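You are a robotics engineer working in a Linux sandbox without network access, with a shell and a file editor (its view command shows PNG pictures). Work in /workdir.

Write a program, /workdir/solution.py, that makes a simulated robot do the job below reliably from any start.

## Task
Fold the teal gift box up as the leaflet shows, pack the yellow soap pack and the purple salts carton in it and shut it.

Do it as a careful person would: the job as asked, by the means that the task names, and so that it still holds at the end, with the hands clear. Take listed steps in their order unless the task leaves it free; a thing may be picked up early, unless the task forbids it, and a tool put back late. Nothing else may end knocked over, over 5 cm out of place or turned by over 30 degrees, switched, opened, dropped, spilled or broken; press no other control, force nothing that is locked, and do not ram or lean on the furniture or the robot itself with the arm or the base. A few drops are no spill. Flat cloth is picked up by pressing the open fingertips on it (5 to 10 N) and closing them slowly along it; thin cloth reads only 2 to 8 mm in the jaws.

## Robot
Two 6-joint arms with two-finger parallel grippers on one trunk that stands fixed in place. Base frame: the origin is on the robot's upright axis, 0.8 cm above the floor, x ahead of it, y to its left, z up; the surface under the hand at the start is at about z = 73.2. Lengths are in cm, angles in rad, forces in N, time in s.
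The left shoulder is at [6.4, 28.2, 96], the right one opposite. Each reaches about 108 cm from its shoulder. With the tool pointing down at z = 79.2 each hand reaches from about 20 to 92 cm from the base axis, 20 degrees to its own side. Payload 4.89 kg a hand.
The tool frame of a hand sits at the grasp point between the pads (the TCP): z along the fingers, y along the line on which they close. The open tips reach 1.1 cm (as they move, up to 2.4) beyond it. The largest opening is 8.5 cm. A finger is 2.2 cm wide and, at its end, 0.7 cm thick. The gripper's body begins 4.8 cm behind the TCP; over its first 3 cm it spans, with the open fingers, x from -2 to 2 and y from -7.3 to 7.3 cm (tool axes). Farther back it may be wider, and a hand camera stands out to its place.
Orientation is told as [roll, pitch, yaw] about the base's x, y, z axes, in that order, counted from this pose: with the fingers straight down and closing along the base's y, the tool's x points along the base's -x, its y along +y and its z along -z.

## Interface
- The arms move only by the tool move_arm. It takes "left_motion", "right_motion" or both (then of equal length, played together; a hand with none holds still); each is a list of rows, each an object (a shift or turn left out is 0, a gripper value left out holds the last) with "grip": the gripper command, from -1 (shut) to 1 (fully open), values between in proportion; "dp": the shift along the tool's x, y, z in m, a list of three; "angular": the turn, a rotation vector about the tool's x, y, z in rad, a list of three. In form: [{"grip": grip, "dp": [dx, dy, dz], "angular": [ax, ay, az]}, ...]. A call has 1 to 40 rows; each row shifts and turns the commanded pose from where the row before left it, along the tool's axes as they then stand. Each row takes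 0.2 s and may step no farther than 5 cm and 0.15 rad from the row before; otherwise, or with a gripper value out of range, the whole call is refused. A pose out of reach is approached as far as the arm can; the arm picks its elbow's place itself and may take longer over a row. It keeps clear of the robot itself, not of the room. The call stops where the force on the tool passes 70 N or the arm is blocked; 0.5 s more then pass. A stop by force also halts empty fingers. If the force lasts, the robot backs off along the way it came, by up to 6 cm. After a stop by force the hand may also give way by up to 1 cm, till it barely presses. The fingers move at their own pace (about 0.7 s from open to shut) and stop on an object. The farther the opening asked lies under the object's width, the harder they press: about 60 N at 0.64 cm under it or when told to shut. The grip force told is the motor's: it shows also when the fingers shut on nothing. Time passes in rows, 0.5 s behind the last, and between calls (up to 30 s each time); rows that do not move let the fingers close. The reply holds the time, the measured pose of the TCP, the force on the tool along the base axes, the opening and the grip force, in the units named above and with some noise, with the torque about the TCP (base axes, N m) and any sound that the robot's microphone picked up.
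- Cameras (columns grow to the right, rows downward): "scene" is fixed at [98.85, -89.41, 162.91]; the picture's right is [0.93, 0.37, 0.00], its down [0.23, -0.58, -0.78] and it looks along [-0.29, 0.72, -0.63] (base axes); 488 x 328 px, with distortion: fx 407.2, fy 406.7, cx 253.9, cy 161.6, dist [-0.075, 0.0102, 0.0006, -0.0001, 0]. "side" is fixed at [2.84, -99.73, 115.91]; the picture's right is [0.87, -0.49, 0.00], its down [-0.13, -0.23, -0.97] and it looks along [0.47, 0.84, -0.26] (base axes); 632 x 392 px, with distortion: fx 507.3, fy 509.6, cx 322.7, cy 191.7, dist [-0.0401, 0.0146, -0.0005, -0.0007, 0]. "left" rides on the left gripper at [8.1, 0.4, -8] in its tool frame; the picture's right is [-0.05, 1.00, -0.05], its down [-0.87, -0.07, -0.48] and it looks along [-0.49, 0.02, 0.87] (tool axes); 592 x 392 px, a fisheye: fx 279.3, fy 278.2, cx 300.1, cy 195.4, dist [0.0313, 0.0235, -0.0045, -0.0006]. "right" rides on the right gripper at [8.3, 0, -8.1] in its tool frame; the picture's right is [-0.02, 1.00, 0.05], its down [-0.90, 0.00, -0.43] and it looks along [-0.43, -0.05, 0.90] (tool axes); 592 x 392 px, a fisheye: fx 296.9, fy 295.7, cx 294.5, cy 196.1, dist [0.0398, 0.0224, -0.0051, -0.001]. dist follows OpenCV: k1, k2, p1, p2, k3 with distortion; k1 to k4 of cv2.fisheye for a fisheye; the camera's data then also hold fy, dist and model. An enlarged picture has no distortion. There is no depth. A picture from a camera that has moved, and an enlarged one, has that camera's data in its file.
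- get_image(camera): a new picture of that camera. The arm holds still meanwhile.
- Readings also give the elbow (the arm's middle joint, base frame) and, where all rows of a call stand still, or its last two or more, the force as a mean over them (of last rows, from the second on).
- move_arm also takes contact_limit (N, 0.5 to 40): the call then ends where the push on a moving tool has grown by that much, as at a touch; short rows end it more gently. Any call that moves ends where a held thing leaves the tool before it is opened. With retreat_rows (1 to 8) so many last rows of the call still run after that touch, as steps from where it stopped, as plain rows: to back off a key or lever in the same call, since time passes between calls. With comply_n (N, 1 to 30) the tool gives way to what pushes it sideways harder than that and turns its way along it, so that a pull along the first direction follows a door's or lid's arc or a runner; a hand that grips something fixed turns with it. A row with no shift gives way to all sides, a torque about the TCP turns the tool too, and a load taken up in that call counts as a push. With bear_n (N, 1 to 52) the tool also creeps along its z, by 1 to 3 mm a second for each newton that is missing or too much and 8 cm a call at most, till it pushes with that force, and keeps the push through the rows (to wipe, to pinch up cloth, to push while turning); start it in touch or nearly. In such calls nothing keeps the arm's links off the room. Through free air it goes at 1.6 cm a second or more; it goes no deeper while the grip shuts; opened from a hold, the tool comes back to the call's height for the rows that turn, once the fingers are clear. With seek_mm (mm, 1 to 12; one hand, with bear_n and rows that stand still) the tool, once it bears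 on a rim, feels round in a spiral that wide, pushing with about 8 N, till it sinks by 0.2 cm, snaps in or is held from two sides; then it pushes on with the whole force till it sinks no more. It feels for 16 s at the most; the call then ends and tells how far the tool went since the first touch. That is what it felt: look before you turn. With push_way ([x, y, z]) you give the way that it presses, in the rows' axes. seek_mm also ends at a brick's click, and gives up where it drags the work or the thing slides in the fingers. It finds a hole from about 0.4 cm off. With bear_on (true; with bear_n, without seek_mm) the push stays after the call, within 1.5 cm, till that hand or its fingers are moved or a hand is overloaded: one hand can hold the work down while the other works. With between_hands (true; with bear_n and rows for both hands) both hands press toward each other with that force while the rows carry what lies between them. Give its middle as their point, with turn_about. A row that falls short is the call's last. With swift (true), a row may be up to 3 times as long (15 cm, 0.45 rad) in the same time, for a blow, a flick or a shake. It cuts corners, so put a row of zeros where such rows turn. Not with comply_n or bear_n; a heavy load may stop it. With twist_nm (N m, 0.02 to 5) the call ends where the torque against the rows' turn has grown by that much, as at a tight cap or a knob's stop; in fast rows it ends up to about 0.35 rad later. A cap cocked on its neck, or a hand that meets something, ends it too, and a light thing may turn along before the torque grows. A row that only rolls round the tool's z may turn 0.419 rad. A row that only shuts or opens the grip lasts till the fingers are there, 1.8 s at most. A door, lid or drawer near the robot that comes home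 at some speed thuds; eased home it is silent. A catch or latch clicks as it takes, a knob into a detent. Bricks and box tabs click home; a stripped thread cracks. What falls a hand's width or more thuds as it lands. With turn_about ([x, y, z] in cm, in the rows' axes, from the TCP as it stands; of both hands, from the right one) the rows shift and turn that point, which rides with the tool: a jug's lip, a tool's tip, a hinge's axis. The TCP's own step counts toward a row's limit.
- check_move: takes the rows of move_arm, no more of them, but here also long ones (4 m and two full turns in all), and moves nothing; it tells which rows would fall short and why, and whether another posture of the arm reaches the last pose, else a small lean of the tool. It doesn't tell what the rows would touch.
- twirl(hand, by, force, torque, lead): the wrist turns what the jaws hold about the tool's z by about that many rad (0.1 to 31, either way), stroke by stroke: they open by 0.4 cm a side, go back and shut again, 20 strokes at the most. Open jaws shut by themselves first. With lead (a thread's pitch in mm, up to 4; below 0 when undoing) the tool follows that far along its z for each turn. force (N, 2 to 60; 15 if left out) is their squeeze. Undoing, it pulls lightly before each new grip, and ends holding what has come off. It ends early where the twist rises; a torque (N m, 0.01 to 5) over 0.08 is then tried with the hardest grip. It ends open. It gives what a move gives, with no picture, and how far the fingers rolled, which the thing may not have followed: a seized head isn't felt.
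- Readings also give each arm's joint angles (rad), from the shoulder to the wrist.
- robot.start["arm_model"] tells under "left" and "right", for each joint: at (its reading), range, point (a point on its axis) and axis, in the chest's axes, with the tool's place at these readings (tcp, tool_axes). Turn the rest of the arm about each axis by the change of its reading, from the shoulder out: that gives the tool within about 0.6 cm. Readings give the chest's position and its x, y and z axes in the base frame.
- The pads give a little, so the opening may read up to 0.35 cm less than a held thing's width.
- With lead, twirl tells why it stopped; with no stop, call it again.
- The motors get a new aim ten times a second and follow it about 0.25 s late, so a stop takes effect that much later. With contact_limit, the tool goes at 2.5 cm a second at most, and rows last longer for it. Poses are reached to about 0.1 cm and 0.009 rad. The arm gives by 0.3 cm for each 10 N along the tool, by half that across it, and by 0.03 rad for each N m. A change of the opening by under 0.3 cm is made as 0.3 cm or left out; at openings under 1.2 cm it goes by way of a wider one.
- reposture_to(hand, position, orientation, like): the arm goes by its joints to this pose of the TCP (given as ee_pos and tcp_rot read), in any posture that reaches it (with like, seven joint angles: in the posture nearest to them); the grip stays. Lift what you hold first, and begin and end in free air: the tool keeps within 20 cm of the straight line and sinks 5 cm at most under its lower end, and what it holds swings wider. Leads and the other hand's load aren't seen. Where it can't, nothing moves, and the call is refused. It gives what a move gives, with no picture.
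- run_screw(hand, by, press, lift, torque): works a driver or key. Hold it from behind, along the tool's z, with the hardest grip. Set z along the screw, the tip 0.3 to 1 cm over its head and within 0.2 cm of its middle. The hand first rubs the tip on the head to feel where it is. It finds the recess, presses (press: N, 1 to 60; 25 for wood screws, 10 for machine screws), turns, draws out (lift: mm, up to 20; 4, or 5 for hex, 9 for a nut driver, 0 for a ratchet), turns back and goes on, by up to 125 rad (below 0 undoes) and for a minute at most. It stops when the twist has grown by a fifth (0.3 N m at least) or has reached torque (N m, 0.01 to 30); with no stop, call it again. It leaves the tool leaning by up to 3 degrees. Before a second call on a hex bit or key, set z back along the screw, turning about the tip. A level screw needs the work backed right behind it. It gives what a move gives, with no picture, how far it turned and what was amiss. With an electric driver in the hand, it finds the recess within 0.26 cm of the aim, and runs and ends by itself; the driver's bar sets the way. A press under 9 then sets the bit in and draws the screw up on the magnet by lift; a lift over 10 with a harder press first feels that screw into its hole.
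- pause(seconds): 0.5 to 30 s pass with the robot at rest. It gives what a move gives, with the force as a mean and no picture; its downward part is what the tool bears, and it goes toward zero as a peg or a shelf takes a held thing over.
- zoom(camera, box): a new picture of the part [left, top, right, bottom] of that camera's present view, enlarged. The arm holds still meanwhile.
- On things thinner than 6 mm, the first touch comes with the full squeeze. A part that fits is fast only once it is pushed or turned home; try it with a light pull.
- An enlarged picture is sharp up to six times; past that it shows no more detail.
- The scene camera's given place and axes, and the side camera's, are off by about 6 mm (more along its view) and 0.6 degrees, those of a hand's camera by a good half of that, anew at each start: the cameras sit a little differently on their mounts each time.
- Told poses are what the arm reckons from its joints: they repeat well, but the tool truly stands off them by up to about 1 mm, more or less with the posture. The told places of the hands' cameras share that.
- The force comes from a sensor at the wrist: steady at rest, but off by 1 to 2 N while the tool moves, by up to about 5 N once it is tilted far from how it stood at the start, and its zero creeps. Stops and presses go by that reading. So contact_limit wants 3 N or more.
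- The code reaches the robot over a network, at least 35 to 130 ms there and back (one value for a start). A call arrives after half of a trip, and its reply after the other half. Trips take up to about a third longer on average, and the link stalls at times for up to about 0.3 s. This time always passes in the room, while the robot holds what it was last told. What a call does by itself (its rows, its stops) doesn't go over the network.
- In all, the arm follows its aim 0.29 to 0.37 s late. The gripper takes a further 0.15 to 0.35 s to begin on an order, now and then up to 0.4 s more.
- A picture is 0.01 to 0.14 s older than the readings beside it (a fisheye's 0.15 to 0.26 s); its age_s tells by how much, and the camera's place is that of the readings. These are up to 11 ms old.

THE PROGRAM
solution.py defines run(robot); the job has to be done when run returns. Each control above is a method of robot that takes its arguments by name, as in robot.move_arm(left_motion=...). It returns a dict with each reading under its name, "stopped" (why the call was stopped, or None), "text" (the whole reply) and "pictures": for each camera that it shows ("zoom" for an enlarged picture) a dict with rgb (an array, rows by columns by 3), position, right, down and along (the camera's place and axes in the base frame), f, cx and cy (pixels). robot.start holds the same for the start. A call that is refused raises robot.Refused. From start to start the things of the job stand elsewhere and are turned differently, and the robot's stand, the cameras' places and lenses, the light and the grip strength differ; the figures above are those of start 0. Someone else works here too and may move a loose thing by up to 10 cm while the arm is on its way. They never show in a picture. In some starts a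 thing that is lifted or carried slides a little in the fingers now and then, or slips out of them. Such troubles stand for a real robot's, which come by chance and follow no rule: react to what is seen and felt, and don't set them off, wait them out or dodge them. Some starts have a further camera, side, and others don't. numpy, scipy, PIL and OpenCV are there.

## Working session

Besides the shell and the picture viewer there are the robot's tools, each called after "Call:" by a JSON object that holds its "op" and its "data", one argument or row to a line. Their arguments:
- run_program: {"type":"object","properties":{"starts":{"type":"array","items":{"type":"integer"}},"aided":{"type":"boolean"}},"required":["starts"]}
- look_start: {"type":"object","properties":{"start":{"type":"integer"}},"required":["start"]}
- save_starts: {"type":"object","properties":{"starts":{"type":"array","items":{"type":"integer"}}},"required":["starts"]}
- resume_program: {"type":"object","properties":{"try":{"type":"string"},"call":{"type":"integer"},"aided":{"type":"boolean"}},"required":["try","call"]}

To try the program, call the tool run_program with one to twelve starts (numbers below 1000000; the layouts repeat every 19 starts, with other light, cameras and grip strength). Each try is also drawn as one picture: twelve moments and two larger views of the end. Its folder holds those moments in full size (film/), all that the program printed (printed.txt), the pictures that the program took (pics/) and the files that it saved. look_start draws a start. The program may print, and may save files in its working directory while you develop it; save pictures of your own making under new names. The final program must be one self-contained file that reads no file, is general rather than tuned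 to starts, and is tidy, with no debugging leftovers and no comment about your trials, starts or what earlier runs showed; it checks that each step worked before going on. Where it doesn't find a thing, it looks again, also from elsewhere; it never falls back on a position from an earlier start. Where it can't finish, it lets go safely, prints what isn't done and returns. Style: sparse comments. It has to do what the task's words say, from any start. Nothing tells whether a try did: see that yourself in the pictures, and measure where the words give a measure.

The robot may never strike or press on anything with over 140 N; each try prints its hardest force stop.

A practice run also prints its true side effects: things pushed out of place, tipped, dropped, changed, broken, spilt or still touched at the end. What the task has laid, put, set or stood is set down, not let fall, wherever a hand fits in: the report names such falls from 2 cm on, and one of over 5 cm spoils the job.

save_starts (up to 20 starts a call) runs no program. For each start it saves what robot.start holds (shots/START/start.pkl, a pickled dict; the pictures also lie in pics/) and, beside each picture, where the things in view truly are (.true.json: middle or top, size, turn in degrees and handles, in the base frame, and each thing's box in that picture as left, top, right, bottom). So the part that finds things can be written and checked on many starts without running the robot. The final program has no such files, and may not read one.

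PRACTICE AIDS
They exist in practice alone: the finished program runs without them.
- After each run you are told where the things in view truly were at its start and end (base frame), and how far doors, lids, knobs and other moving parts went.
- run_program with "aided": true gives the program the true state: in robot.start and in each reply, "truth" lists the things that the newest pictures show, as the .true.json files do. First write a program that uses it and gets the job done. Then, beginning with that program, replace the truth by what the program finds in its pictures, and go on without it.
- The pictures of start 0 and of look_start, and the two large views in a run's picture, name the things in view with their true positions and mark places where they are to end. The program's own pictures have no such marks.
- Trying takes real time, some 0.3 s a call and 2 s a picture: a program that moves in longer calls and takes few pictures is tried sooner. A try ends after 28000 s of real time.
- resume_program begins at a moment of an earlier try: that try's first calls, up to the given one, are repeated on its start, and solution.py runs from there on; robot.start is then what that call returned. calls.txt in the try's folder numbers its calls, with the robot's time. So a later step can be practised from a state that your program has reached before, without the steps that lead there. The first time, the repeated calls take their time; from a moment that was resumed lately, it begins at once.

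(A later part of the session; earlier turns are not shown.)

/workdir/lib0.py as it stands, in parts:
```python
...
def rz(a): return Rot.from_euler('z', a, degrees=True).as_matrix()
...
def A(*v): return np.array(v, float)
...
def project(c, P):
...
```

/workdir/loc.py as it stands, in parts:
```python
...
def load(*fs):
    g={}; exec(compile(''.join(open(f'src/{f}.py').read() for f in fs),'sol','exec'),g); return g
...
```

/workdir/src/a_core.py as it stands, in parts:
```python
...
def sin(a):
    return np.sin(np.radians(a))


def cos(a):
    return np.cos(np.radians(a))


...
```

```bash
cd /workdir && cat lib0.py vis.py zm.py mont.py loc.py flt.sh; ls shots/17 shots/17/pics; cat shots/17/pics/000_scene.json; head -c 2500 shots/17/pics/000_scene.true.json
```

```text
import json, pickle
import numpy as np
import cv2
from scipy.spatial.transform import Rotation as Rot
np.set_printoptions(precision=2, suppress=True, linewidth=200)
R0 = np.diag([-1.0, 1.0, -1.0])
def rz(a): return Rot.from_euler('z', a, degrees=True).as_matrix()
def ry(a): return Rot.from_euler('y', a, degrees=True).as_matrix()
def rx(a): return Rot.from_euler('x', a, degrees=True).as_matrix()
def A(*v): return np.array(v, float)
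class Bot:
    def __init__(s, robot):
        s.robot = robot; s.r = robot.start; s.th = {}; s.note(s.r); s.log=open('log.txt','w'); s.n=0
        s.cmd={h:s.pose(h) for h in('left','right')}
    def say(s,*a): print(*a,file=s.log,flush=True)
    def note(s, r):
        if 'left_ee_pos' in r: s.r = r
        for t in r.get('truth') or []: s.th[t['name'].replace('teal gift box ', '')] = t
        return r
    def pose(s, h):
        return np.array(s.r[h + '_ee_pos']), Rot.from_euler('xyz', s.r[h + '_tcp_rot']).as_matrix() @ R0
    def sync(s,h): s.cmd[h]=s.pose(h)
    def path(s, h, pts, grip=None, step=4, **kw):
        p, R = s.cmd[h]; rows=[]
        for p1,R1 in pts:
            p1=np.array(p1,float)
            n = max(1, int(np.ceil(max(np.linalg.norm(p1 - p) / step, Rot.from_matrix(R.T @ R1).magnitude() / 0.145))))
            rv = Rot.from_matrix(R.T @ R1).as_rotvec() / n; d = (p1 - p) / n
            for i in range(n):
                rows.append({'dp': list(R.T @ d / 100), 'angular': list(rv)}); R = R @ Rot.from_rotvec(rv).as_matrix()
            p=p1
        if grip is not None: rows[0]['grip'] = grip
        s.cmd[h]=(p,R)
        for i in range(0,len(rows),40):
            r=s.note(s.robot.move_arm(**{h + '_motion': rows[i:i+40]}, **kw))
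            if r['stopped'] or 'bear_n' in kw: s.sync(h); break
        return r
    def go(s, h, p1, R1=None, **kw): return s.path(h,[(p1,s.cmd[h][1] if R1 is None else R1)],**kw)
    def zoom(s, cam, box): return s.note(s.robot.zoom(camera=cam, box=[int(b) for b in box]))['pictures']['zoom']
    def pic(s, cam): return s.note(s.robot.get_image(camera=cam))['pictures'][cam]
    def look(s, cam, P, half):
        c = s.robot.start['pictures'].get(cam) if cam in('scene','side') else None
        if c is None: c = s.pic(cam)
        uv = project(c, [P])[0]; d = np.linalg.norm(P - c['position']); w = half / d * c['f']; H, W = c['rgb'].shape[:2]
        return s.zoom(cam, [max(0,uv[0] - w), max(0,uv[1] - w * H / W), min(W,uv[0] + w), min(H,uv[1] + w * H / W)])
def project(c, P):
    Q = (np.asarray(P, float) - c['position']) @ np.array([c['right'], c['down'], c['along']]).T
    m = c.get('model'); fy = c.get('fy', c['f'])
    if m == 'fisheye':
        r = np.hypot(Q[..., 0], Q[..., 1]) + 1e-12; t = np.arctan2(r, Q[..., 2]); k = c['dist']
        td = t * (1 + k[0] * t**2 + k[1] * t**4 + k[2] * t**6 + k[3] * t**8); x = Q[..., 0] / r * td; y = Q[..., 1] / r * td
    else:
        x = Q[..., 0] / Q[..., 2]; y = Q[..., 1] / Q[..., 2]
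        if m == 'radial':
            k1, k2, p1, p2, k3 = c['dist']; r2 = x * x + y * y; g = 1 + k1 * r2 + k2 * r2**2 + k3 * r2**3
            x, y = x * g + 2 * p1 * x * y + p2 * (r2 + 2 * x * x), y * g + p1 * (r2 + 2 * y * y) + 2 * p2 * x * y
    return np.stack([c['f'] * x + c['cx'], fy * y + c['cy']], -1)
SH={'left side':'Ls','right side':'Rs','left front ear':'Lfe','right front ear':'Rfe','left back ear':'Lbe','right back ear':'Rbe','front wall':'F','wall top':'T','inner wall':'I','back wall':'B','lid':'lid','left lid wing':'Lw','right lid wing':'Rw','lid flap':'fl'}
def st(b,tag,h=None):
    t=b.th; bx=t['teal gift box']
    s=f"{tag:10} t={b.r['time_s']:.1f} box{bx['centre']} {bx['yaw']} {bx['tilt']} "+' '.join(f"{v}={t[k]['now']:.0f}" for k,v in SH.items() if k in t and abs(t[k]['now'])>0.5)
    for k in ([h] if h else ['left','right']): s+=f" |{k[0]} {b.r[k+'_ee_pos']} F{b.r.get(k+'_mean force',b.r[k+'_force'])} w{b.r[k+'_grip_width']}"
    if b.r['stopped']: s+=' STOP '+b.r['stopped'][:60]
    if 'sound' in b.r['text']: s+=' SND '+str([l for l in b.r['text'].split('\n') if 'sound' in l])
    b.say(s)
from lib0 import *
from PIL import Image
def load(f):
    c=json.load(open(f.replace('.png','.json')))
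    for k in('position','right','down','along'): c[k]=np.array(c[k])
    c['rgb']=np.array(Image.open(f).convert('RGB')); return c
def rect(c,O,U,V,ur,vr,s):
    u,v=np.meshgrid(np.arange(ur[0],ur[1],1/s),np.arange(vr[0],vr[1],1/s))
    uv=project(c,O+u[...,None]*U+v[...,None]*V).astype(np.float32)
    return cv2.remap(c['rgb'],uv[...,0],uv[...,1],cv2.INTER_CUBIC)
def grid(im,ur,vr,s,st=1,al=0.25):
    o=im.copy()
    for u in range(int(np.ceil(ur[0])),int(ur[1])+1):
        if u%st==0: cv2.line(o,(int((u-ur[0])*s),0),(int((u-ur[0])*s),9999),(255,255,255),1)
    for v in range(int(np.ceil(vr[0])),int(vr[1])+1):
        if v%st==0: cv2.line(o,(0,int((v-vr[0])*s)),(9999,int((v-vr[0])*s)),(255,255,255),1)
    o=cv2.addWeighted(o,al,im,1-al,0)
    for u in range(int(np.ceil(ur[0])),int(ur[1])+1):
        if u%2==0: cv2.putText(o,str(u),(int((u-ur[0])*s)+1,10),0,0.35,(255,255,0),1)
    for v in range(int(np.ceil(vr[0])),int(vr[1])+1):
        if v%2==0: cv2.putText(o,str(v),(0,int((v-vr[0])*s)-1),0,0.35,(255,255,0),1)
    return o
import sys,glob
from PIL import Image
fs=sorted(glob.glob(sys.argv[1])); W=int(sys.argv[2]) if len(sys.argv)>2 else 300; C=1200//W
ims=[Image.open(f).convert('RGB') for f in fs]; H=W*ims[0].height//ims[0].width
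M=Image.new('RGB',(W*min(C,len(ims)),H*((len(ims)+C-1)//C)))
for i,a in enumerate(ims): M.paste(a.resize((W,H),Image.LANCZOS),(i%C*W,i//C*H))
M.save('pics/m.png'); print(len(fs))
import sys
from PIL import Image, ImageDraw
out=sys.argv[1]; cols=int(sys.argv[2]); fs=sys.argv[3:]
ims=[Image.open(f).convert('RGB') for f in fs]
W=max(i.width for i in ims);H=max(i.height for i in ims)
rows=(len(ims)+cols-1)//cols
M=Image.new('RGB',(W*cols,H*rows))
for i,a in enumerate(ims):
    M.paste(a,((i%cols)*W,(i//cols)*H)); ImageDraw.Draw(M).text(((i%cols)*W+3,(i//cols)*H+3),fs[i].split('/')[-1],fill=(255,255,0))
M.save(out)
import sys,lsim
def load(*fs):
    g={}; exec(compile(''.join(open(f'src/{f}.py').read() for f in fs),'sol','exec'),g); return g
TR={n:90 for n in('left side','right side','left back ear','right back ear','left front ear','right front ear')}
def TRS(a,e=88): return {n:(a if 'side' in n else e) for n in TR}
TRAY=dict(TR,**{'front wall':90,'wall top':90,'inner wall':90}); ALL=dict(TRAY,**{'left lid wing':97,'right lid wing':97,'lid flap':100})
if __name__=='__main__':
    s=lsim.Sim(**eval(sys.argv[2] if len(sys.argv)>2 else '{}'))
    if len(sys.argv)>3: exec(sys.argv[3])
    try: load('a_core','c_fold','d_pack','x_truth','th',sys.argv[1])['run'](s)
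    finally: s.snap(); s.save(cols=min(5,len(s.frames)))
sed -e 's/[LR] front ear\/wall top [0-9]*,* *//g; s/\(front\|inner\) wall\/[LR] front ear [0-9]*,* *//g'
shots/17:
pics
start.pkl

shots/17/pics:
000_left.json
000_left.png
000_left.true.json
000_right.json
000_right.png
000_right.true.json
000_scene.json
000_scene.png
000_scene.true.json
000_side.json
000_side.png
000_side.true.json
{"position": [85.48, -54.38, 149.07], "right": [0.8335, 0.5525, 0.0], "down": [0.3964, -0.5981, -0.6966], "along": [-0.3848, 0.5806, -0.7175], "f": 305.6, "cx": 247.5, "cy": 163.5, "fy": 305.5, "dist": [-0.0826, 0.0192, -0.0017, 0.0009, 0], "model": "radial", "age_s": 0.116}{"time_s": 0.0, "things": [{"name": "teal gift box", "centre": [65.7, 1.5, 74.5], "size": [14.3, 15.3, 0.3], "yaw": 0.0, "tilt": 0, "foot_top_z": [74.4, 74.7], "box": [258, 173, 323, 226]}, {"name": "yellow soap pack", "centre": [55.1, 37.6, 75.3], "size": [8.6, 5.4, 1.9], "yaw": -71.0, "tilt": 0, "foot_top_z": [74.4, 76.3], "box": [302, 114, 319, 133]}, {"name": "teal gift box inside", "top": [65.7, 1.7, 74.7], "size": [11.6, 11.6], "yaw": 0.0}, {"name": "purple salts carton", "centre": [57.9, -28.4, 75.3], "size": [10.0, 5.0, 1.9], "yaw": -80.0, "tilt": 0, "foot_top_z": [74.4, 76.3], "box": [192, 238, 228, 280]}, {"name": "teal gift box left lid wing", "centre": [56.9, 21.9, 74.5], "handles": [[55.2, 23.1, 74.5]], "moves": "turns", "axis": [-0.01, 1.0, 0.0], "pivot": [58.9, 21.6, 74.5], "now": 0.0, "shut_open": [90.0, 0.0], "box": [287, 140, 308, 163]}, {"name": "teal gift box lid", "centre": [65.6, 21.6, 74.5], "moves": "turns", "axis": [1.0, 0.01, 0.0], "pivot": [65.7, 14.5, 74.5], "now": 0.0, "shut_open": [90.0, 0.0], "box": [291, 141, 343, 180]}, {"name": "teal gift box lid flap", "centre": [65.6, 30.9, 74.5],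 "handles": [[65.5, 32.5, 74.5]], "moves": "turns", "axis": [1.0, 0.01, 0.0], "pivot": [65.6, 28.8, 74.5], "now": 0.0, "shut_open": [90.0, 0.0], "box": [311, 135, 344, 154]}, {"name": "teal gift box left back ear", "centre": [55.9, 11.7, 74.5], "handles": [[56.9, 14.0, 74.5]], "moves": "turns", "axis": [1.0, 0.01, 0.0], "pivot": [55.8, 8.8, 74.5], "now": 0.0, "shut_open": [90.0, 0.0], "box": [269, 158, 290, 173]}, {"name": "teal gift box back wall", "centre": [65.7, 11.8, 74.5], "moves": "turns", "axis": [1.0, 0.01, 0.0], "pivot": [65.7, 9.2, 74.5], "now": -0.0, "shut_open": [90.0, 0.0], "box": [283, 163, 330, 192]}, {"name": "teal gift box left front ear", "centre": [56.0, -8.8, 74.5], "handles": [[57.1, -11.1, 74.5]], "moves": "turns", "axis": [-1.0, -0.01, 0.0], "pivot": [55.9, -5.9, 74.5], "now": -0.0, "shut_open": [90.0, 0.0], "box": [236, 196, 258, 217]}, {"name": "teal gift box right lid wing", "centre": [74.3, 22.0, 74.5], "handles": [[76.0, 23.3, 74.5]], "moves": "turns", "axis": [0.01, -1.0, 0.0], "pivot": [72.3, 21.7, 74.5], "now": 0.0, "shut_open": [90.0, 0.0], "box": [329, 156, 354, 180]}, {"name": "teal gift box inner wall", "centre": [65.8, -14.8, 74.5], "handles": [[65.9, -16.6, 74.5]], "moves": "turns", "axis": [-1.0, -0.01, 0.0], "pivot": [65.8, -12.1, 74.5], "now": 0.0, "shut_open": [90.0, 0.0], "box": [239, 219, 290, 255]}, {
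```

```bash
cd /workdir && wc lsim.py && sed -n 1,400p lsim.py | cut -c1-260
```

```text
  159   878 14942 lsim.py
"""Own rough model of box + grippers, with the same call interface, for checking paths offline."""
import numpy as np, mujoco, pickle, cv2
from scipy.spatial.transform import Rotation as Rot
from PIL import Image
R0=np.diag([-1.,1,-1]); A=lambda *v:np.array(v,float)
def mir(p): return [(-x,y) for x,y in p]
def flip(p): return [(x,-y) for x,y in p]
def rc(w,a,b,w2=None): w2=w if w2 is None else w2; return [(-w,a),(w,a),(w2,b),(-w2,b)]
EAR=[(7.48,7.33),(12.33,7.33),(12.33,11.3),(11.3,13.3),(7.48,13.3)]
SIDE=[(7.15,-7.33),(12.47,-7.33),(12.47,7.33),(7.15,7.33)]
WING=[(6.71,13.55),(8.3,14.1),(9.3,15.2),(10.4,16.8),(11.25,18.5),(11.25,24.8),(6.71,26.55)]
PAN={'left side':(None,(-7.15,0),(0,1),mir(SIDE),14.66),'right side':(None,(7.15,0),(0,-1),SIDE,14.66),
'left back ear':('left side',(0,7.33),(1,0),mir(EAR),4.85),'right back ear':('right side',(0,7.33),(1,0),EAR,4.85),
'left front ear':('left side',(0,-7.33),(-1,0),flip(mir(EAR)),4.85),'right front ear':('right side',(0,-7.33),(-1,0),flip(EAR),4.85),
'front wall':(None,(0,-7.65),(-1,0),rc(7.3,-7.65,-12.96),14.3),'wall top':('front wall',(0,-12.96),(-1,0),rc(6.9,-12.96,-13.63),13.8),
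'inner wall':('wall top',(0,-13.63),(-1,0),rc(6.9,-13.63,-18.75,6.6),13.8),
'back wall':(None,(0,7.65),(1,0),rc(7.15,7.65,12.98),14.3),'lid':('back wall',(0,12.98),(1,0),rc(6.75,12.98,27.28),13.5),
'left lid wing':('lid',(-6.71,0),(0,1),mir(WING),13),'right lid wing':('lid',(6.71,0),(0,-1),WING,13),
'lid flap':('lid',(0,27.28),(1,0),rc(6.2,27.28,31.68,5.1),12.4)}
S=lambda v:' '.join('%g'%(x/100) for x in np.ravel(v))
AM=pickle.load(open('/workdir/shots/0/start.pkl','rb'))['arm_model']
def fk(h,q):
    m=AM[h]; R=np.eye(3); t=A(0,0,96); P=[];X=[]
    for i in range(7):
        p=np.array(m['point'][i]);a=np.array(m['axis'][i]); P.append(R@p+t); X.append(R@a)
        Q=Rot.from_rotvec(a*(q[i]-m['at'][i])).as_matrix(); t=t+R@(p-Q@p); R=R@Q
    return R@np.array(m['tcp'])+t,R@np.array(m['tool_axes']).T,np.array(P),np.array(X)
def ik(h,p,R,q):
    rg=np.array(AM[h]['range'])
    for it in range(25):
        t,Q,P,X=fk(h,q); e=np.r_[(p-t)/30,Rot.from_matrix(R@Q.T).as_rotvec()]
        if np.abs(e).max()<1e-3: break
        J=np.vstack([np.cross(X,t-P).T/30,X.T]); q=np.clip(q+J.T@np.linalg.solve(J@J.T+1e-4*np.eye(6),e),rg[:,0],rg[:,1])
    return q,np.abs(e).max(),P,X
def ext(w): return 1.1+np.sqrt(5.75**2-(w/2-.57)**2)-4.4
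class Refused(Exception): pass
class Sim:
    Refused=Refused
    def __init__(s,box=(58,-6,0),z=74.4,items=((60,42,20),(60,-42,60)),muf=0.8,mut=0.35,muc=0.8,K=0.625,tau=0.0135,angles=None,strong={},verbose=True):
        s.z=z; s.K=K; s.warp=1; s.verbose=verbose; meshes=''; s.frames=[]; s.n=0
        def geom(n,poly):
            nonlocal meshes; k=n.replace(' ','_'); meshes+=f'<mesh name="{k}" vertex="{S([(x,y,zz) for x,y in poly for zz in(-.15,.15)])}"/>'
            return f'<geom name="{n}" type="mesh" mesh="{k}" density="170" friction="{muc}" rgba=".2 .6 .6 1" contype="1" conaffinity="7"/>'
        def kids(par): return ''.join(f'<body name="{n}"><joint name="{n}" pos="{S(list(v[1])+[0])}" axis="{v[2][0]} {v[2][1]} 0" armature="2e-5" damping="{0.0006*v[4]}"/>{geom(n,v[3])}{kids(n)}</body>' for n,v in PAN.items() if v[0]==par)
        w=f'<body name="box" pos="{S([box[0],box[1],z+.15])}" euler="0 0 {box[2]}"><joint type="free" armature="0.0005"/>{geom("base",rc(7.15,-7.65,7.65))}{kids(None)}</body>'
        s.items={'yellow soap pack':(9.1,5.8,2.0),'purple salts carton':(10,5,1.9)}
        for (n,sz),it,col in zip(s.items.items(),items,('.8 .7 .1','.4 .2 .6')):
            w+=f'<body name="{n}" pos="{S([it[0],it[1],z+sz[2]/2])}" euler="0 0 {it[2]}"><freejoint/><geom name="{n}" type="box" size="{S(np.array(sz)/2)}" mass=".1" friction="{muc}" rgba="{col} 1" contype="1" conaffinity="7"/></body>'
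        meshes+=f'<mesh name="fol" vertex="{S([(x*k,y,zz) for k in(-1,1) for x,y,zz in((.7,.6,.4),(.7,1.05,.4),(.7,1.25,0),(1.35,.1,-3.2),(1.35,1.4,-2.7),(1.35,2.9,-3.5),(1.35,3.0,-4.4),(1.35,.3,-4))])}"/>'
        act=eq=''
        for h,ct in(('left',2),('right',4)):
            c=f'contype="{ct}" conaffinity="0" rgba=".25 .25 .28 1" priority="1" friction="{muf}"'; f=''
            for k,e in(('a',0),('b',180)):
                f+=f'<body name="{h}{k}" euler="0 0 {e}" gravcomp="1"><joint name="{h}{k}" type="slide" axis="0 1 0" armature="0.5" damping="120"/><geom name="{h}_pad{k}" type="box" pos="{S([0,.36,-.775])}" size="{S([1.1,.36,1.875])}" mass=".02" {c} condim="4"
                f+=f'<geom name="{h}_cpl{k}" type="box" pos="0 .01 0" euler="1 0 0" size="{S([1.35,.6,2.9])}" mass=".01" {c}/><geom name="{h}_spr{k}" type="box" pos="0 .01 0" euler="1 0 0" size="{S([1.8,.6,2.2])}" mass=".01" {c}/>'
                act+=f'<position name="{h}{k}" joint="{h}{k}" kp="19000" forcerange="-55 55"/>'
            eq+=f'<joint joint1="{h}a" joint2="{h}b" solref=".004 1"/>'
            w+=f'''<body name="{h}" gravcomp="1"><joint name="{h}" type="free"/><inertial pos="0 0 0" mass="2" diaginertia=".01 .01 .01"/>{f}
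<geom name="{h}_palm" type="box" pos="{S([0,0,-7.4])}" size="{S([2,3,2.6])}" {c}/><geom name="{h}_body" type="cylinder" pos="{S([0,0,-20])}" size="{S([3.9,10.3])}" {c}/>
<geom name="{h}_blk" type="box" pos="{S([-4.2,0,-10.3])}" size="{S([1.3,1.8,2])}" {c}/><geom name="{h}_cam" type="box" pos="{S([8.5,0,-9.9])}" euler="0 -27 0" size="{S([1.4,2.2,1.4])}" {c}/>
<geom type="box" size=".12 .12 .3" contype="0" conaffinity="8" group="4"/></body>'''
            for i in range(5): w+=f'<body name="{h}_l{i}" mocap="true"><geom name="{h}_l{i}" type="capsule" size="{S([(6,21),(4.5,19.6),(4.2,9),(4.2,6.5),(6.2,7)][i])}" contype="0" conaffinity="0" rgba=".7 .7 .75 1"/></body>'
        s.m=m=mujoco.MjModel.from_xml_string(f'<mujoco><option timestep=".001" integrator="implicitfast" cone="elliptic" impratio="10" noslip_iterations="2"><flag multiccd="enable" midphase="disable"/></option><default><geom solref=".003 1" solimp=".97 .995 .0
        s.d=d=mujoco.MjData(m); s.J=np.array([m.joint(n).id for n in PAN]); s.qa=m.jnt_qposadr[s.J]
        s.ty=np.array([v[4]*tau*strong.get(n,1)*(.55 if n in('lid','lid flap','back wall') else 1) for n,v in PAN.items()]); s.p=np.zeros(len(PAN)); s.pm=s.p.copy(); s.lock=np.zeros(len(PAN),bool); s.ix={n:i for i,n in enumerate(PAN)}
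        for n,a in (angles or {}).items(): i=s.ix[n]; s.p[i]=s.pm[i]=d.qpos[s.qa[i]]=np.radians(a)
        s.cmd={'left':(A(57,25,100),R0),'right':(A(55,-20,100),R0)}; s.w={h:8.5 for h in s.cmd}; s.wn=dict(s.w); s.q={h:np.array(AM[h]['at']) for h in s.cmd}; s.F={}
        for h,(p,R) in s.cmd.items():
            d.joint(h).qpos[:]=np.r_[p/100,Rot.from_matrix(R).as_quat(scalar_first=True)]
            for k in 'ab': d.joint(h+k).qpos[:]=.0425
        s.G={h:[g for g in range(m.ngeom) if m.geom(g).name.startswith(h+'_')] for h in s.cmd}
        s.seen={}; s.gap=(99,); s.snd=''; mujoco.mj_forward(m,d); s.play(s.cmd,s.cmd,.1); s.start=s.reply(); s.start['pictures']={}
    def play(s,a,b,T):
        m,d=s.m,s.d; n=int(round(T/.01)); tr={}
        for h in a:
            f=np.arange(1,n+1)[:,None]/n; tr[h]=((a[h][0]+(b[h][0]-a[h][0])*f)/100,(Rot.from_matrix(a[h][1])*Rot.from_rotvec(Rot.from_matrix(a[h][1].T@b[h][1]).as_rotvec()*f)).as_quat(scalar_first=True),(b[h][0]-a[h][0])/100/T)
            j=m.joint(h); m.dof_damping[j.dofadr[0]:j.dofadr[0]+6]=[200]*3+[1.5]*3
        e=np.zeros(3)
        for i in range(n):
            for h in a:
                q=d.joint(h).qpos; B=d.body(h); mujoco.mju_subQuat(e,tr[h][1][i],q[3:]); F=A(2800,2800,2000)*(tr[h][0][i]-q[:3]); s.F[h]=-F
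                B.xfrc_applied[:3]=F+200*tr[h][2]; B.xfrc_applied[3:]=B.xmat.reshape(3,3)@e*33
                s.wn[h]+=np.clip(s.w[h]-s.wn[h],-.12,.12)
                for k in 'ab': d.actuator(h+k).ctrl=s.wn[h]/200
                if i%4==0:
                    w=np.clip(d.joint(h+'a').qpos[0]*200,0,8.5); dz=ext(w)-1.1; t=(8.5-w)/8.5*.8
                    for k,sg in(('a',1),('b',-1)):
                        m.body(h+k).pos[2]=dz/100
                        for g,u,v,f in(('cpl',A(3.06+3.18*np.cos(t-.13),-8.35+3.18*np.sin(t-.13)),A(w/2+2.55,-4+dz),.5),('spr',A(1.32,-7.75),A(w/2+.75,-3.35+dz),.3)):
                            G=m.geom(f'{h}_{g}{k}'); c=u+(v-u)*f; G.pos[:]=0,sg*c[0]/100,c[1]/100; an=-sg*np.arctan2(*(v-u))/2; G.quat[:]=np.cos(an),np.sin(an),0,0
            th=d.qpos[s.qa]; sg=np.sign(th); fast=sg*s.K*np.maximum(0,abs(th)*.88-.14); slow=sg*s.K*np.maximum(0,abs(th)-.12); ld=(th-s.p)*sg>.14
            s.p=np.where(ld&((fast-s.p)*sg>0),fast,s.p); s.p=s.p+np.where(ld&((slow-s.p)*sg>0),(slow-s.p)*.01/4*s.warp,0)
            s.p=np.where((s.p>.1)&(th<s.p-.5),th+.5,s.p)
            Ee=np.minimum(np.radians(62),np.radians(12)+.8*s.pm); s.pm=np.maximum(s.pm,abs(s.p))
            m.jnt_stiffness[s.J]=np.where(s.lock,3,s.ty/Ee*(1-.25*np.minimum(1,s.pm/.25))); m.qpos_spring[s.qa]=np.where(s.lock,np.pi/2,s.p)
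            for grp in(('front wall','wall top','inner wall'),):
                ii=[s.ix[k] for k in grp]
                if not s.lock[ii[0]] and abs(th[ii[0]]-np.pi/2)<.08 and abs(np.sum(th[ii]-np.pi/2))<.06 and abs(th[ii[1]]-np.pi/2)<.2: s.lock[ii]=True; s.snd='sound: a click'
            mujoco.mj_step(m,d,10)
        f=np.zeros(6); cur={}
        for i in range(d.ncon):
            c=d.contact[i]; k=tuple(sorted((m.geom(c.geom1).name,m.geom(c.geom2).name),key=lambda n:('_' in n,n))); k=(k[0],k[1].replace('pada','pad').replace('padb','pad')); mujoco.mj_contactForce(m,d,i,f)
            if 'table' not in k or '_' in k[1]: cur[k]=cur.get(k,0)+f[0]
        for k,v in cur.items(): s.seen[k]=max(s.seen.get(k,0),v)
        for h in a:
            q,er,P,X=ik(h,*b[h],s.q[h]); s.q[h]=q
            if er>.01: s.seen[(h,'UNREACHABLE')]=1+er
            if abs(np.sin(q[5]))<.3: s.seen[(h,'SINGULAR')]=1
            sg=np.sign((P[1]-P[0])@X[1])*X[1]; u=(P[5]-P[6]); u-=X[6]*(u@X[6]); u/=np.linalg.norm(u); el=P[3]+sg*((P[1]-P[3])@sg)
            for i,(p0,p1) in enumerate(((P[1],el),(P[3],P[4]),(P[4]-sg*4,P[5]),(P[5]+u*3,P[5]-u*10),(P[3],el))):
                k=m.body(f'{h}_l{i}').mocapid[0]; d.mocap_pos[k]=(p0+p1)/200; mujoco.mju_quatZ2Vec(d.mocap_quat[k],p1-p0)
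        for g in s.G['left']:
            for k in s.G['right']:
                if np.linalg.norm(d.geom_xpos[g]-d.geom_xpos[k])-m.geom_rbound[g]-m.geom_rbound[k]<.05:
                    x=mujoco.mj_geomDistance(m,d,g,k,.2,None)
                    if x!=0: s.gap=min(s.gap,(round(100*x,1),m.geom(g).name,m.geom(k).name))
    def reply(s,stopped=None):
        d=s.d; r={'stopped':stopped,'time_s':round(d.time,1),'text':s.snd,'pictures':{}}; s.snd=''
        for h in s.cmd:
            B=d.body(h); r[h+'_ee_pos']=np.round(B.xpos*100,2).tolist(); r[h+'_tcp_rot']=Rot.from_matrix(B.xmat.reshape(3,3)@R0.T).as_euler('xyz').tolist()
            r[h+'_force']=r[h+'_mean force']=np.round(s.F[h],1).tolist(); r[h+'_grip_width']=round(float(d.joint(h+'a').qpos[0]*200),2); r[h+'_joint angles']=s.q[h].tolist(); r[h+'_grip_force']=abs(float(d.actuator(h+'a').force[0]))
        T=[]
        for n,k in[('teal gift box','box')]+[(n,n) for n in s.items]:
            B=d.body(k); R=B.xmat.reshape(3,3); T.append({'name':n,'centre':np.round(B.xpos*100,2).tolist(),'yaw':round(float(np.degrees(np.arctan2(R[1,0],R[0,0]))),1),'tilt':round(np.degrees(np.arccos(min(1,R[2,2])))),'foot_top_z':[s.z,0],'size':s.items.get(n
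        r['truth']=T+[{'name':'teal gift box '+n,'now':float(np.degrees(d.qpos[s.qa[i]]))} for n,i in s.ix.items()]
        return r
    def move_arm(s,left_motion=None,right_motion=None,contact_limit=None,swift=False,**kw):
        M={h:v for h,v in(('left',left_motion),('right',right_motion)) if v}; n={len(v) for v in M.values()}; assert len(n)==1 and 1<=max(n)<=40; stop=None; F0=dict(s.F); s.n+=1; k=3 if swift else 1
        for i in range(max(n)):
            b=dict(s.cmd); T=.2
            for h,v in M.items():
                r=v[i]; p,R=b[h]; dp=np.array(r.get('dp',[0,0,0]))*100; an=np.array(r.get('angular',[0,0,0.]))
                assert np.linalg.norm(dp)<=5*k and (np.linalg.norm(an)<=.15*k or (np.abs(an[:2]).max()<1e-6 and abs(an[2])<=.419 and not dp.any())),r
                b[h]=(p+R@dp,R@Rot.from_rotvec(an).as_matrix())
                if 'grip' in r:
                    assert abs(r['grip'])<=1; s.w[h]=(r['grip']+1)*4.25-(.3 if r['grip']==-1 and s.d.joint(h+'a').qpos[0]>1 else 0)
                    if not dp.any() and not an.any(): T=max(T,abs(s.w[h]-s.wn[h])/12+.2)
            s.play(s.cmd,b,T); s.cmd=b
            if s.film and i%s.film==s.film-1: s.snap()
            if contact_limit and any(np.linalg.norm(s.F[h]-F0[h])>contact_limit for h in M): stop=f'stopped in row {i+1}'; break
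        s.play(s.cmd,s.cmd,.5); return s.reply(stop)
    film=0; hide=True
    def report(s):
        t='      ~ '+', '.join(f'{a}/{b} {v:.0f}' for (a,b),v in s.seen.items() if v>.5 and not(a in('base','lid') and 'pad' in b and v>6 and s.hide))+(f' GAP{s.gap}' if s.gap[0]<4 else ''); s.seen={}; s.gap=(99,); return t.replace('left','L').replace('right',
    def pause(s,seconds): s.warp=seconds/.3; s.play(s.cmd,s.cmd,.3); s.warp=1; s.d.time+=seconds-.3; return s.reply()
    def get_image(s,camera): r=s.reply(); r['pictures']={camera:None}; return r
    view=((-45,-12,30),(0,0,4),420)
    def snap(s):
        m,d=s.m,s.d; at=d.body('box').xpos+np.array(s.view[1])/100; eye=at+np.array(s.view[0])/100; W,H=320,240
        z=(at-eye)/np.linalg.norm(at-eye); x=np.cross(z,[0,0,1]); x/=np.linalg.norm(x); y=np.cross(z,x); u,v=np.meshgrid(np.arange(W)-W/2,np.arange(H)-H/2)
        V=(z*s.view[2]+u[...,None]*x+v[...,None]*y).reshape(-1,3); V/=np.linalg.norm(V,axis=1)[:,None]; g=np.zeros(W*H,np.int32); ds=np.zeros(W*H); N=np.zeros(W*H*3)
        mujoco.mj_multiRay(m,d,eye,V.ravel(),np.array([1,1,1,0,0,0],np.uint8),1,-1,g,ds,N,W*H,5.)
        im=(m.geom_rgba[g,:3]*(.75+.45*N.reshape(-1,3)@A(-.4,-.55,.73))[:,None]*255).clip(0,255).astype(np.uint8).reshape(H,W,3); g=g.reshape(H,W)
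        im[1:][g[1:]!=g[:-1]]=20; im[:,1:][g[:,1:]!=g[:,:-1]]=20; cv2.putText(im,f'{d.time:.1f}',(2,12),0,.4,(255,255,255)); s.frames.append(im)
    def save(s,f='pics/l.png',cols=4):
        F=s.frames+[s.frames[0]*0]*(-len(s.frames)%cols); Image.fromarray(np.vstack([np.hstack(F[i:i+cols]) for i in range(0,len(F),cols)])).save(f)
if __name__=='__main__':
    import time; s=Sim(); t=time.time(); s.move_arm(right_motion=[{'dp':[0,.01,.02],'grip':-1}]*10); print(time.time()-t); s.snap(); print(time.time()-t); s.save(cols=1); print(s.report())
```

```bash
cd /workdir && python3 mont.py pics/m.png 2 shots/18/pics/000_scene.png shots/37/pics/000_scene.png shots/18/pics/000_left.png shots/18/pics/000_right.png; ls shots/18/pics shots/37/pics | grep png; python3 - <<'E'
import json,pickle,glob
import numpy as np
for n in range(19):
    s=pickle.load(open(f'shots/{n}/start.pkl','rb'))
    th={}
    for m in (n,n+19):
      for f in glob.glob(f'shots/{m}/pics/*.true.json'):
        for t in json.load(open(f))['things']: th[t['name']]=t
    print(n,s['left_ee_pos'],s['right_ee_pos'],list(s['pictures']),[k for k in th if 'teal gift' not in k])
E
```

```text
000_left.png
000_right.png
000_scene.png
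000_side.png
000_left.png
000_right.png
000_scene.png
000_side.png
0 [51.19, 29.91, 100.17] [54.76, -12.01, 97.92] ['scene', 'right', 'left', 'side'] ['yellow soap pack', 'purple salts carton']
1 [69.81, 28.93, 100.93] [71.18, -24.44, 99.02] ['scene', 'right', 'left', 'side'] ['yellow soap pack', 'purple salts carton', 'towel', 'yellow t-shirt']
2 [62.29, 20.94, 107.08] [52.97, -27.14, 107.26] ['scene', 'right', 'left', 'side'] ['yellow soap pack', 'purple salts carton', 'towel']
3 [61.34, 20.76, 101.04] [65.52, -33.54, 104.61] ['scene', 'right', 'left', 'side'] ['yellow soap pack', 'purple salts carton', 'yellow t-shirt', 'white washing tub']
4 [69.6, 37.54, 105.77] [65.23, -19.01, 104.45] ['scene', 'right', 'left', 'side'] ['yellow soap pack', 'purple salts carton', 'towel']
5 [41.58, 37.68, 106.13] [63.54, -7.46, 101.14] ['scene', 'right', 'left', 'side'] ['yellow soap pack', 'purple salts carton', 'gift box leaflet', 'towel']
6 [61.02, 36.94, 97.92] [65.06, -16.53, 104.1] ['scene', 'right', 'left', 'side'] ['yellow soap pack', 'purple salts carton', 'towel']
7 [57.1, 45.92, 104.01] [69.38, -18.99, 97.21] ['scene', 'right', 'left', 'side'] ['yellow soap pack', 'purple salts carton', 'yellow t-shirt', 'white washing tub']
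8 [64.28, 35.09, 98.25] [53.71, -16.09, 108.36] ['scene', 'right', 'left', 'side'] ['yellow soap pack', 'purple salts carton', 'towel']
9 [61.89, 30.01, 107.85] [65.24, -17.44, 103.29] ['scene', 'right', 'left', 'side'] ['yellow soap pack', 'purple salts carton']
10 [51.27, 40.82, 106.78] [59.5, -10.69, 100.86] ['scene', 'right', 'left', 'side'] ['yellow soap pack', 'purple salts carton', 'towel']
11 [54.19, 28.59, 104.45] [62.66, -17.91, 100.71] ['scene', 'right', 'left', 'side'] ['yellow soap pack', 'purple salts carton', 'gift box leaflet', 'towel', 'yellow t-shirt', 'white washing tub']
12 [56.04, 46.86, 105.98] [55.98, -2.52, 103.67] ['scene', 'right', 'left', 'side'] ['yellow soap pack', 'purple salts carton', 'towel']
13 [68.63, 27.49, 100.86] [65.35, -33.55, 103.15] ['scene', 'right', 'left', 'side'] ['yellow soap pack', 'purple salts carton', 'towel', 'yellow t-shirt', 'white washing tub']
14 [66.57, 29.5, 106.76] [52.97, -18.34, 102.96] ['scene', 'right', 'left', 'side'] ['yellow soap pack', 'purple salts carton', 'towel']
15 [52.46, 19.83, 106.8] [56.8, -18.3, 108.25] ['scene', 'right', 'left', 'side'] ['yellow soap pack', 'purple salts carton', 'towel', 'yellow t-shirt', 'white washing tub']
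16 [66.19, 32.73, 107.59] [54.54, -27.35, 101.98] ['scene', 'right', 'left', 'side'] ['yellow soap pack', 'purple salts carton', 'towel']
17 [57.44, 23.76, 98.69] [53.42, -16.98, 101.49] ['scene', 'right', 'left', 'side'] ['yellow soap pack', 'purple salts carton', 'towel']
18 [62.01, 36.05, 104.12] [55.31, -9.3, 99.34] ['scene', 'right', 'left', 'side'] ['yellow soap pack', 'purple salts carton', 'towel', 'yellow t-shirt']
```

View /workdir/pics/m.png

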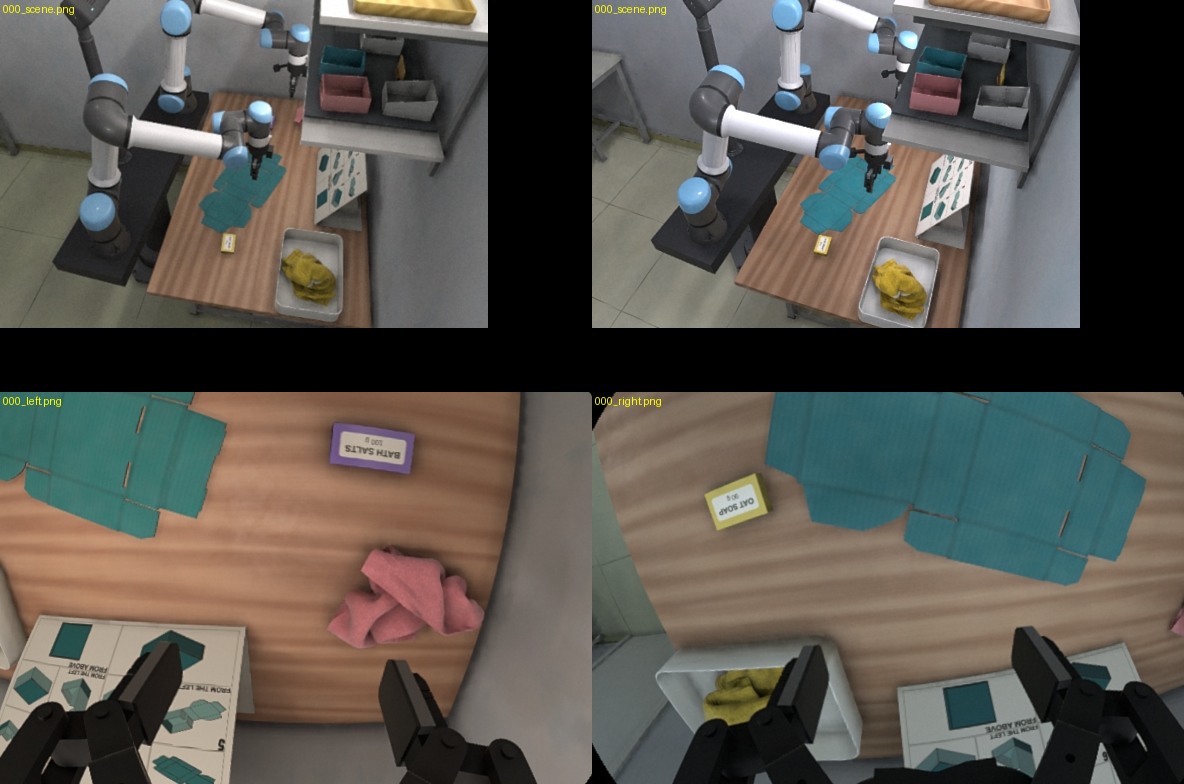

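```bash
cd /workdir && python3 mont.py pics/m.png 2 shots/18/pics/000_side.png shots/37/pics/000_side.png; for n in 18 37; do for c in scene side; do python3 -c "
import json; c=json.load(open('shots/$n/pics/000_$c.json')); print(c['position'],c['along'])"; done; done
```

```text
[71.08, -107.48, 211.21] [-0.1513, 0.6583, -0.7374]
[23.8, -113.66, 118.24] [0.2308, 0.937, -0.2621]
[88.21, -107.56, 206.8] [-0.2624, 0.6514, -0.7119]
[31.96, -80.31, 111.34] [0.1966, 0.9302, -0.31]
```

View /workdir/pics/m.png

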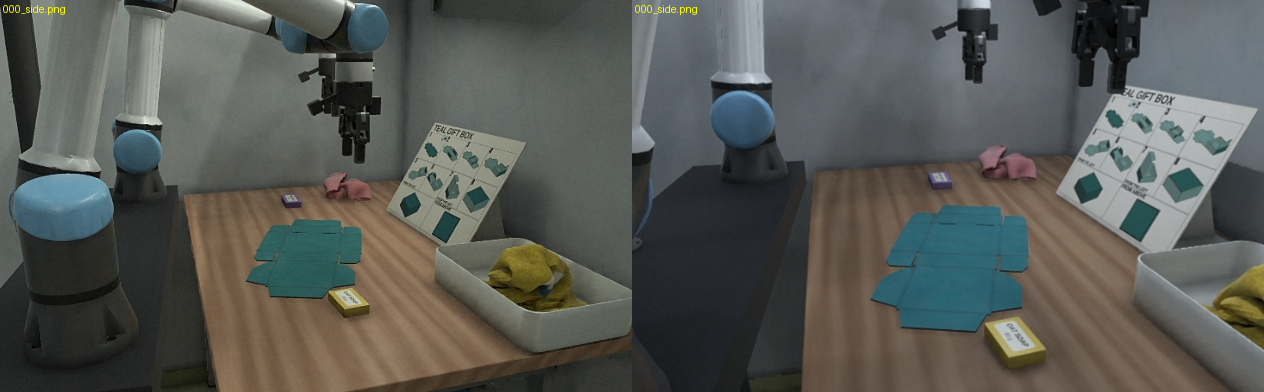

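```bash
cd /workdir && python3 - <<'E'
from vis import *
from scipy.optimize import least_squares
a=load('shots/18/pics/000_scene.png'); b=load('shots/37/pics/000_scene.png'); s=load('shots/18/pics/000_side.png')
def tri(obs):
    r=least_squares(lambda P:np.concatenate([project(c,P)-np.array(u) for c,u in obs]),[80,-40,140.]); return r.x,r.fun
print('front',tri([(a,(301,146)),(b,(292,140))]))
print('back',tri([(a,(443,160)),(b,(437,169))]))
print('post foot',tri([(a,(436,176)),(b,(429,187)),(s,(484,26))]))
print('table corner',tri([(a,(148,293)),(b,(142,283))]))
E
```

```text
front (array([ 70.87, -35.58, 141.01]), array([ 0.06, -0.17, -0.08,  0.16]))
back (array([104.12, -35.83, 144.13]), array([ 0.02, -0.05, -0.02,  0.05]))
post foot (array([102.45,  -3.26, 119.99]), array([-36.9 , -37.19, -15.84, -35.1 ,  56.12,  31.42]))
table corner (array([ 23.96, -52.86,  68.38]), array([-0.22,  0.63,  0.32, -0.59]))
```

```bash
cd /workdir && python3 - <<'E'
from vis import *
import glob,colorsys
def chroma(p):
    p=np.asarray(p,float)+4; return np.stack([np.log(p[...,0]/p[...,1]),np.log(p[...,1]/p[...,2])],-1)
for n in range(0,39):
  o=f'{n:2}'
  for cam in('left','right'):
    c=load(f'shots/{n}/pics/000_{cam}.png'); th={t['name']:t for t in json.load(open(f'shots/{n}/pics/000_{cam}.true.json'))['things']}
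    for k in('yellow soap pack',):
        if k not in th: continue
        t=th[k]; R=rz(t['yaw']); L,W,H=t['size']; C=A(*t['centre'])+A(0,0,H/2)
        def S(pts):
            uv=np.round(project(c,C+np.array(pts)@R.T)).astype(int); ok=(uv>=0).all(1)&(uv<[592,392]).all(1); uv=uv[ok]
            return c['rgb'][uv[:,1],uv[:,0]] if len(uv) else np.zeros((1,3))
        rim=S([(a*L,s*.43*W,0) for a in np.linspace(-.4,.4,9) for s in(-1,1)])
        wood=S([(9*np.cos(a),9*np.sin(a),-H) for a in np.linspace(0,6.28,60)])
        lab=S([(a*L,s*.25*W,0) for a in np.linspace(-.3,.3,9) for s in(-1,1)])
        o+=f' {cam[0]} rim{np.median(rim,0).astype(int)}{np.median(chroma(rim),0)} wood{np.median(wood,0).astype(int)}{np.median(chroma(wood),0)} lab{np.percentile(lab,75,0).astype(int)}{np.median(chroma(lab),0)}'
  print(o)
E
```

```text
 0 l rim[153 140  87][0.07 0.47] wood[113  91  65][0.22 0.33] lab[172 171 149][0.01 0.13] r rim[139 139  80][-0.01  0.55] wood[104  90  75][0.12 0.17] lab[152 174 193][-0.13 -0.09]
 1 l rim[173 152  60][0.13 0.79] wood[108  82  55][0.26 0.38] lab[200 192 162][0.05 0.23] r rim[0 0 0][0. 0.] wood[124  85  66][0.37 0.23] lab[0 0 0][0. 0.]
 2 l rim[170 144  73][0.16 0.63] wood[135 103  68][0.26 0.41] lab[192 181 171][0.06 0.1 ] r rim[158 141  75][0.11 0.6 ] wood[128 102  62][0.22 0.48] lab[179 170 142][0.04 0.25]
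 3 l rim[168 134  70][0.22 0.6 ] wood[109  82  60][0.27 0.29] lab[193 171 159][0.13 0.16] r rim[0 0 0][0. 0.] wood[0 0 0][0. 0.] lab[0 0 0][0. 0.]
 4 l rim[166 150  77][0.09 0.62] wood[129 114  66][0.12 0.5 ] lab[192 185 159][0.03 0.18] r rim[220 187  96][0.17 0.65] wood[165 132  76][0.21 0.51] lab[247 223 190][0.1  0.14]
 5 l rim[143 117  51][0.21 0.69] wood[117  90  61][0.28 0.4 ] lab[180 171 141][0.1  0.37] r rim[0 0 0][0. 0.] wood[45 91 75][-0.64  0.16] lab[0 0 0][0. 0.]
 6 l rim[173 140  58][0.19 0.85] wood[137  96  73][0.35 0.25] lab[188 169 159][0.1  0.07] r rim[0 0 0][0. 0.] wood[137 102  86][0.27 0.15] lab[0 0 0][0. 0.]
 7 l rim[0 0 0][0. 0.] wood[150 115  65][0.22 0.5 ] lab[0 0 0][0. 0.] r rim[179 157  89][0.13 0.53] wood[138 106  73][0.25 0.36] lab[199 193 185][0.06 0.1 ]
 8 l rim[148 141  88][0.03 0.42] wood[124 115  92][0.07 0.21] lab[156 170 179][-0.09 -0.02] r rim[104  91  57][0.12 0.41] wood[91 75 55][0.17 0.27] lab[119 117 113][0.03 0.11]
 9 l rim[144 131  68][0.09 0.58] wood[115  92  79][0.21 0.15] lab[162 167 159][-0.01  0.11] r rim[183 164  82][0.1  0.69] wood[144 112  92][0.25 0.19] lab[204 203 173][0.   0.18]
10 l rim[180 161 106][0.11 0.4 ] wood[125 101  81][0.19 0.21] lab[203 197 170][0.04 0.14] r rim[150 148  78][0.03 0.63] wood[115 104  82][0.1  0.25] lab[169 170 151][-0.03  0.23]
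11 l rim[183 177  83][0.04 0.75] wood[113 109  50][0.11 0.71] lab[209 218 208][-0.03  0.18] r rim[180 158  85][0.13 0.61] wood[124 108  50][0.2  0.68] lab[233 226 214][0.06 0.25]
12 l rim[101  87  45][0.14 0.62] wood[81 69 44][0.15 0.4 ] lab[125 108  96][0.09 0.33] r rim[0 0 0][0. 0.] wood[81 69 44][0.15 0.42] lab[0 0 0][0. 0.]
13 l rim[0 0 0][0. 0.] wood[151 127  85][0.17 0.38] lab[0 0 0][0. 0.] r rim[175 148  88][0.16 0.44] wood[137 116  83][0.17 0.32] lab[204 187 176][0.1  0.15]
14 l rim[177 145  66][0.21 0.78] wood[127  88  66][0.35 0.28] lab[194 162 117][0.17 0.28] r rim[195 170  58][0.14 1.04] wood[129  96  60][0.26 0.42] lab[215 204 163][0.05 0.23]
15 l rim[151 137  74][0.09 0.58] wood[128 106  56][0.18 0.59] lab[178 169 115][0.01 0.53] r rim[168 168  71][0.   0.81] wood[129 114  64][0.13 0.54] lab[191 208 190][-0.06  0.22]
16 l rim[0 0 0][0. 0.] wood[148 128  88][0.13 0.36] lab[0 0 0][0. 0.] r rim[185 166  87][0.11 0.57] wood[137 117  80][0.15 0.36] lab[205 203 202][0.03 0.11]
17 l rim[147 129  55][0.13 0.81] wood[116  93  46][0.2  0.73] lab[166 157 138][0.04 0.12] r rim[0 0 0][0. 0.] wood[142 123  76][0.12 0.58] lab[0 0 0][0. 0.]
18 l rim[0 0 0][0. 0.] wood[0 0 0][0. 0.] lab[0 0 0][0. 0.] r rim[177 170  97][0.04 0.53] wood[125 109  97][0.14 0.15] lab[198 207 205][-0.04  0.02]
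19 l rim[0 0 0][0. 0.] wood[145 114  71][0.22 0.42] lab[0 0 0][0. 0.] r rim[162 148  74][0.07 0.73] wood[122 100  71][0.18 0.31] lab[197 199 198][-0.    0.01]
20 l rim[133 130  67][0.03 0.62] wood[113  97  55][0.16 0.53] lab[156 163 154][-0.03  0.16] r rim[0 0 0][0. 0.] wood[0 0 0][0. 0.] lab[0 0 0][0. 0.]
21 l rim[161 147  68][0.09 0.74] wood[133  98  73][0.29 0.29] lab[178 181 171][-0.01  0.05] r rim[131 111  66][0.16 0.4 ] wood[118  84  55][0.32 0.39] lab[142 127 102][0.07 0.38]
22 l rim[155 141  70][0.09 0.66] wood[121  96  53][0.23 0.56] lab[168 161 142][0.02 0.2 ] r rim[194 173  95][0.13 0.58] wood[143 108  57][0.28 0.59] lab[216 206 184][0.05 0.16]
23 l rim[128 109  52][0.16 0.71] wood[124  97  56][0.23 0.53] lab[161 156 158][0.09 0.21] r rim[146 129  65][0.11 0.66] wood[126 104  56][0.19 0.6 ] lab[163 158 141][0.06 0.29]
24 l rim[194 163  84][0.17 0.63] wood[124  96  70][0.28 0.36] lab[218 198 178][0.09 0.11] r rim[166 138  83][0.21 0.38] wood[128 102  75][0.28 0.32] lab[204 192 187][0.11 0.26]
25 l rim[52 43 38][0.16 0.1 ] wood[103  71  51][0.35 0.3 ] lab[48 46 50][ 0.05 -0.04] r rim[0 0 0][0. 0.] wood[0 0 0][0. 0.] lab[0 0 0][0. 0.]
26 l rim[108  83  41][0.25 0.65] wood[129  94  78][0.27 0.17] lab[222 201 165][0.15 0.42] r rim[196 166 105][0.16 0.46] wood[140 105  91][0.24 0.14] lab[243 235 233][0.05 0.09]
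27 l rim[168 155  86][0.08 0.58] wood[121 105  62][0.12 0.51] lab[188 190 180][-0.02  0.06] r rim[146 136  76][0.06 0.56] wood[109  98  56][0.11 0.54] lab[162 168 155][-0.01  0.17]
28 l rim[161 136  77][0.16 0.52] wood[106  83  67][0.23 0.21] lab[177 167 164][0.06 0.02] r rim[179 185 146][-0.03  0.23] wood[107  97  68][0.1  0.34] lab[0 0 0][0. 0.]
29 l rim[187 148 106][0.23 0.28] wood[155 111 100][0.32 0.1 ] lab[218 191 177][0.14 0.12] r rim[152 141  78][0.07 0.54] wood[119  94  83][0.22 0.14] lab[171 170 163][0.01 0.06]
30 l rim[178 151  71][0.16 0.68] wood[121  93  57][0.29 0.46] lab[204 185 173][0.1  0.09] r rim[158 144  98][0.1  0.35] wood[118 102  69][0.19 0.35] lab[200 202 205][0.03 0.17]
31 l rim[127  94  61][0.29 0.4 ] wood[124  85  64][0.36 0.28] lab[185 166 158][0.16 0.26] r rim[135 114  60][0.17 0.66] wood[115  82  53][0.31 0.41] lab[161 139  98][0.09 0.4 ]
32 l rim[0 0 0][0. 0.] wood[150 125  88][0.17 0.32] lab[0 0 0][0. 0.] r rim[166 157  91][0.06 0.52] wood[137 117  88][0.15 0.29] lab[185 190 184][-0.03  0.05]
33 l rim[179 151  93][0.16 0.46] wood[122  93  73][0.25 0.22] lab[205 186 178][0.09 0.07] r rim[164 152  82][0.06 0.59] wood[127 110  77][0.14 0.32] lab[205 205 154][-0.    0.17]
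34 l rim[0 0 0][0. 0.] wood[0 0 0][0. 0.] lab[0 0 0][0. 0.] r rim[178 183 114][-0.03  0.46] wood[114 110  81][0.03 0.3 ] lab[199 217 218][-0.08 -0.  ]
35 l rim[0 0 0][0. 0.] wood[114  99  57][0.12 0.52] lab[0 0 0][0. 0.] r rim[167 155  79][0.07 0.58] wood[147 136  79][0.07 0.52] lab[215 216 207][0.04 0.42]
36 l rim[118 107  62][0.09 0.47] wood[101  87  63][0.13 0.3 ] lab[153 143 141][0.04 0.27] r rim[154 146  84][0.05 0.51] wood[104  96  72][0.11 0.3 ] lab[170 174 162][-0.01  0.1 ]
37 l rim[0 0 0][0. 0.] wood[0 0 0][0. 0.] lab[0 0 0][0. 0.] r rim[131 110  61][0.19 0.53] wood[100  81  72][0.26 0.12] lab[186 177 183][0.1  0.25]
38 l rim[172 175 108][-0.02  0.47] wood[140 120  98][0.13 0.19] lab[0 0 0][0. 0.] r rim[170 167 102][0.02 0.46] wood[143 121 104][0.16 0.14] lab[182 189 177][-0.06  0.1 ]
```

```bash
cd /workdir && ls runs/020_start17/pics | grep png | tr '\n' ' '; python3 mont.py pics/m.png 2 runs/020_start17/pics/16[01]*.png runs/020_start17/pics/21[45]*.png
```

```text
160_right.png 161_left.png 162_scene.png 214_right.png 215_left.png 216_scene.png 
```

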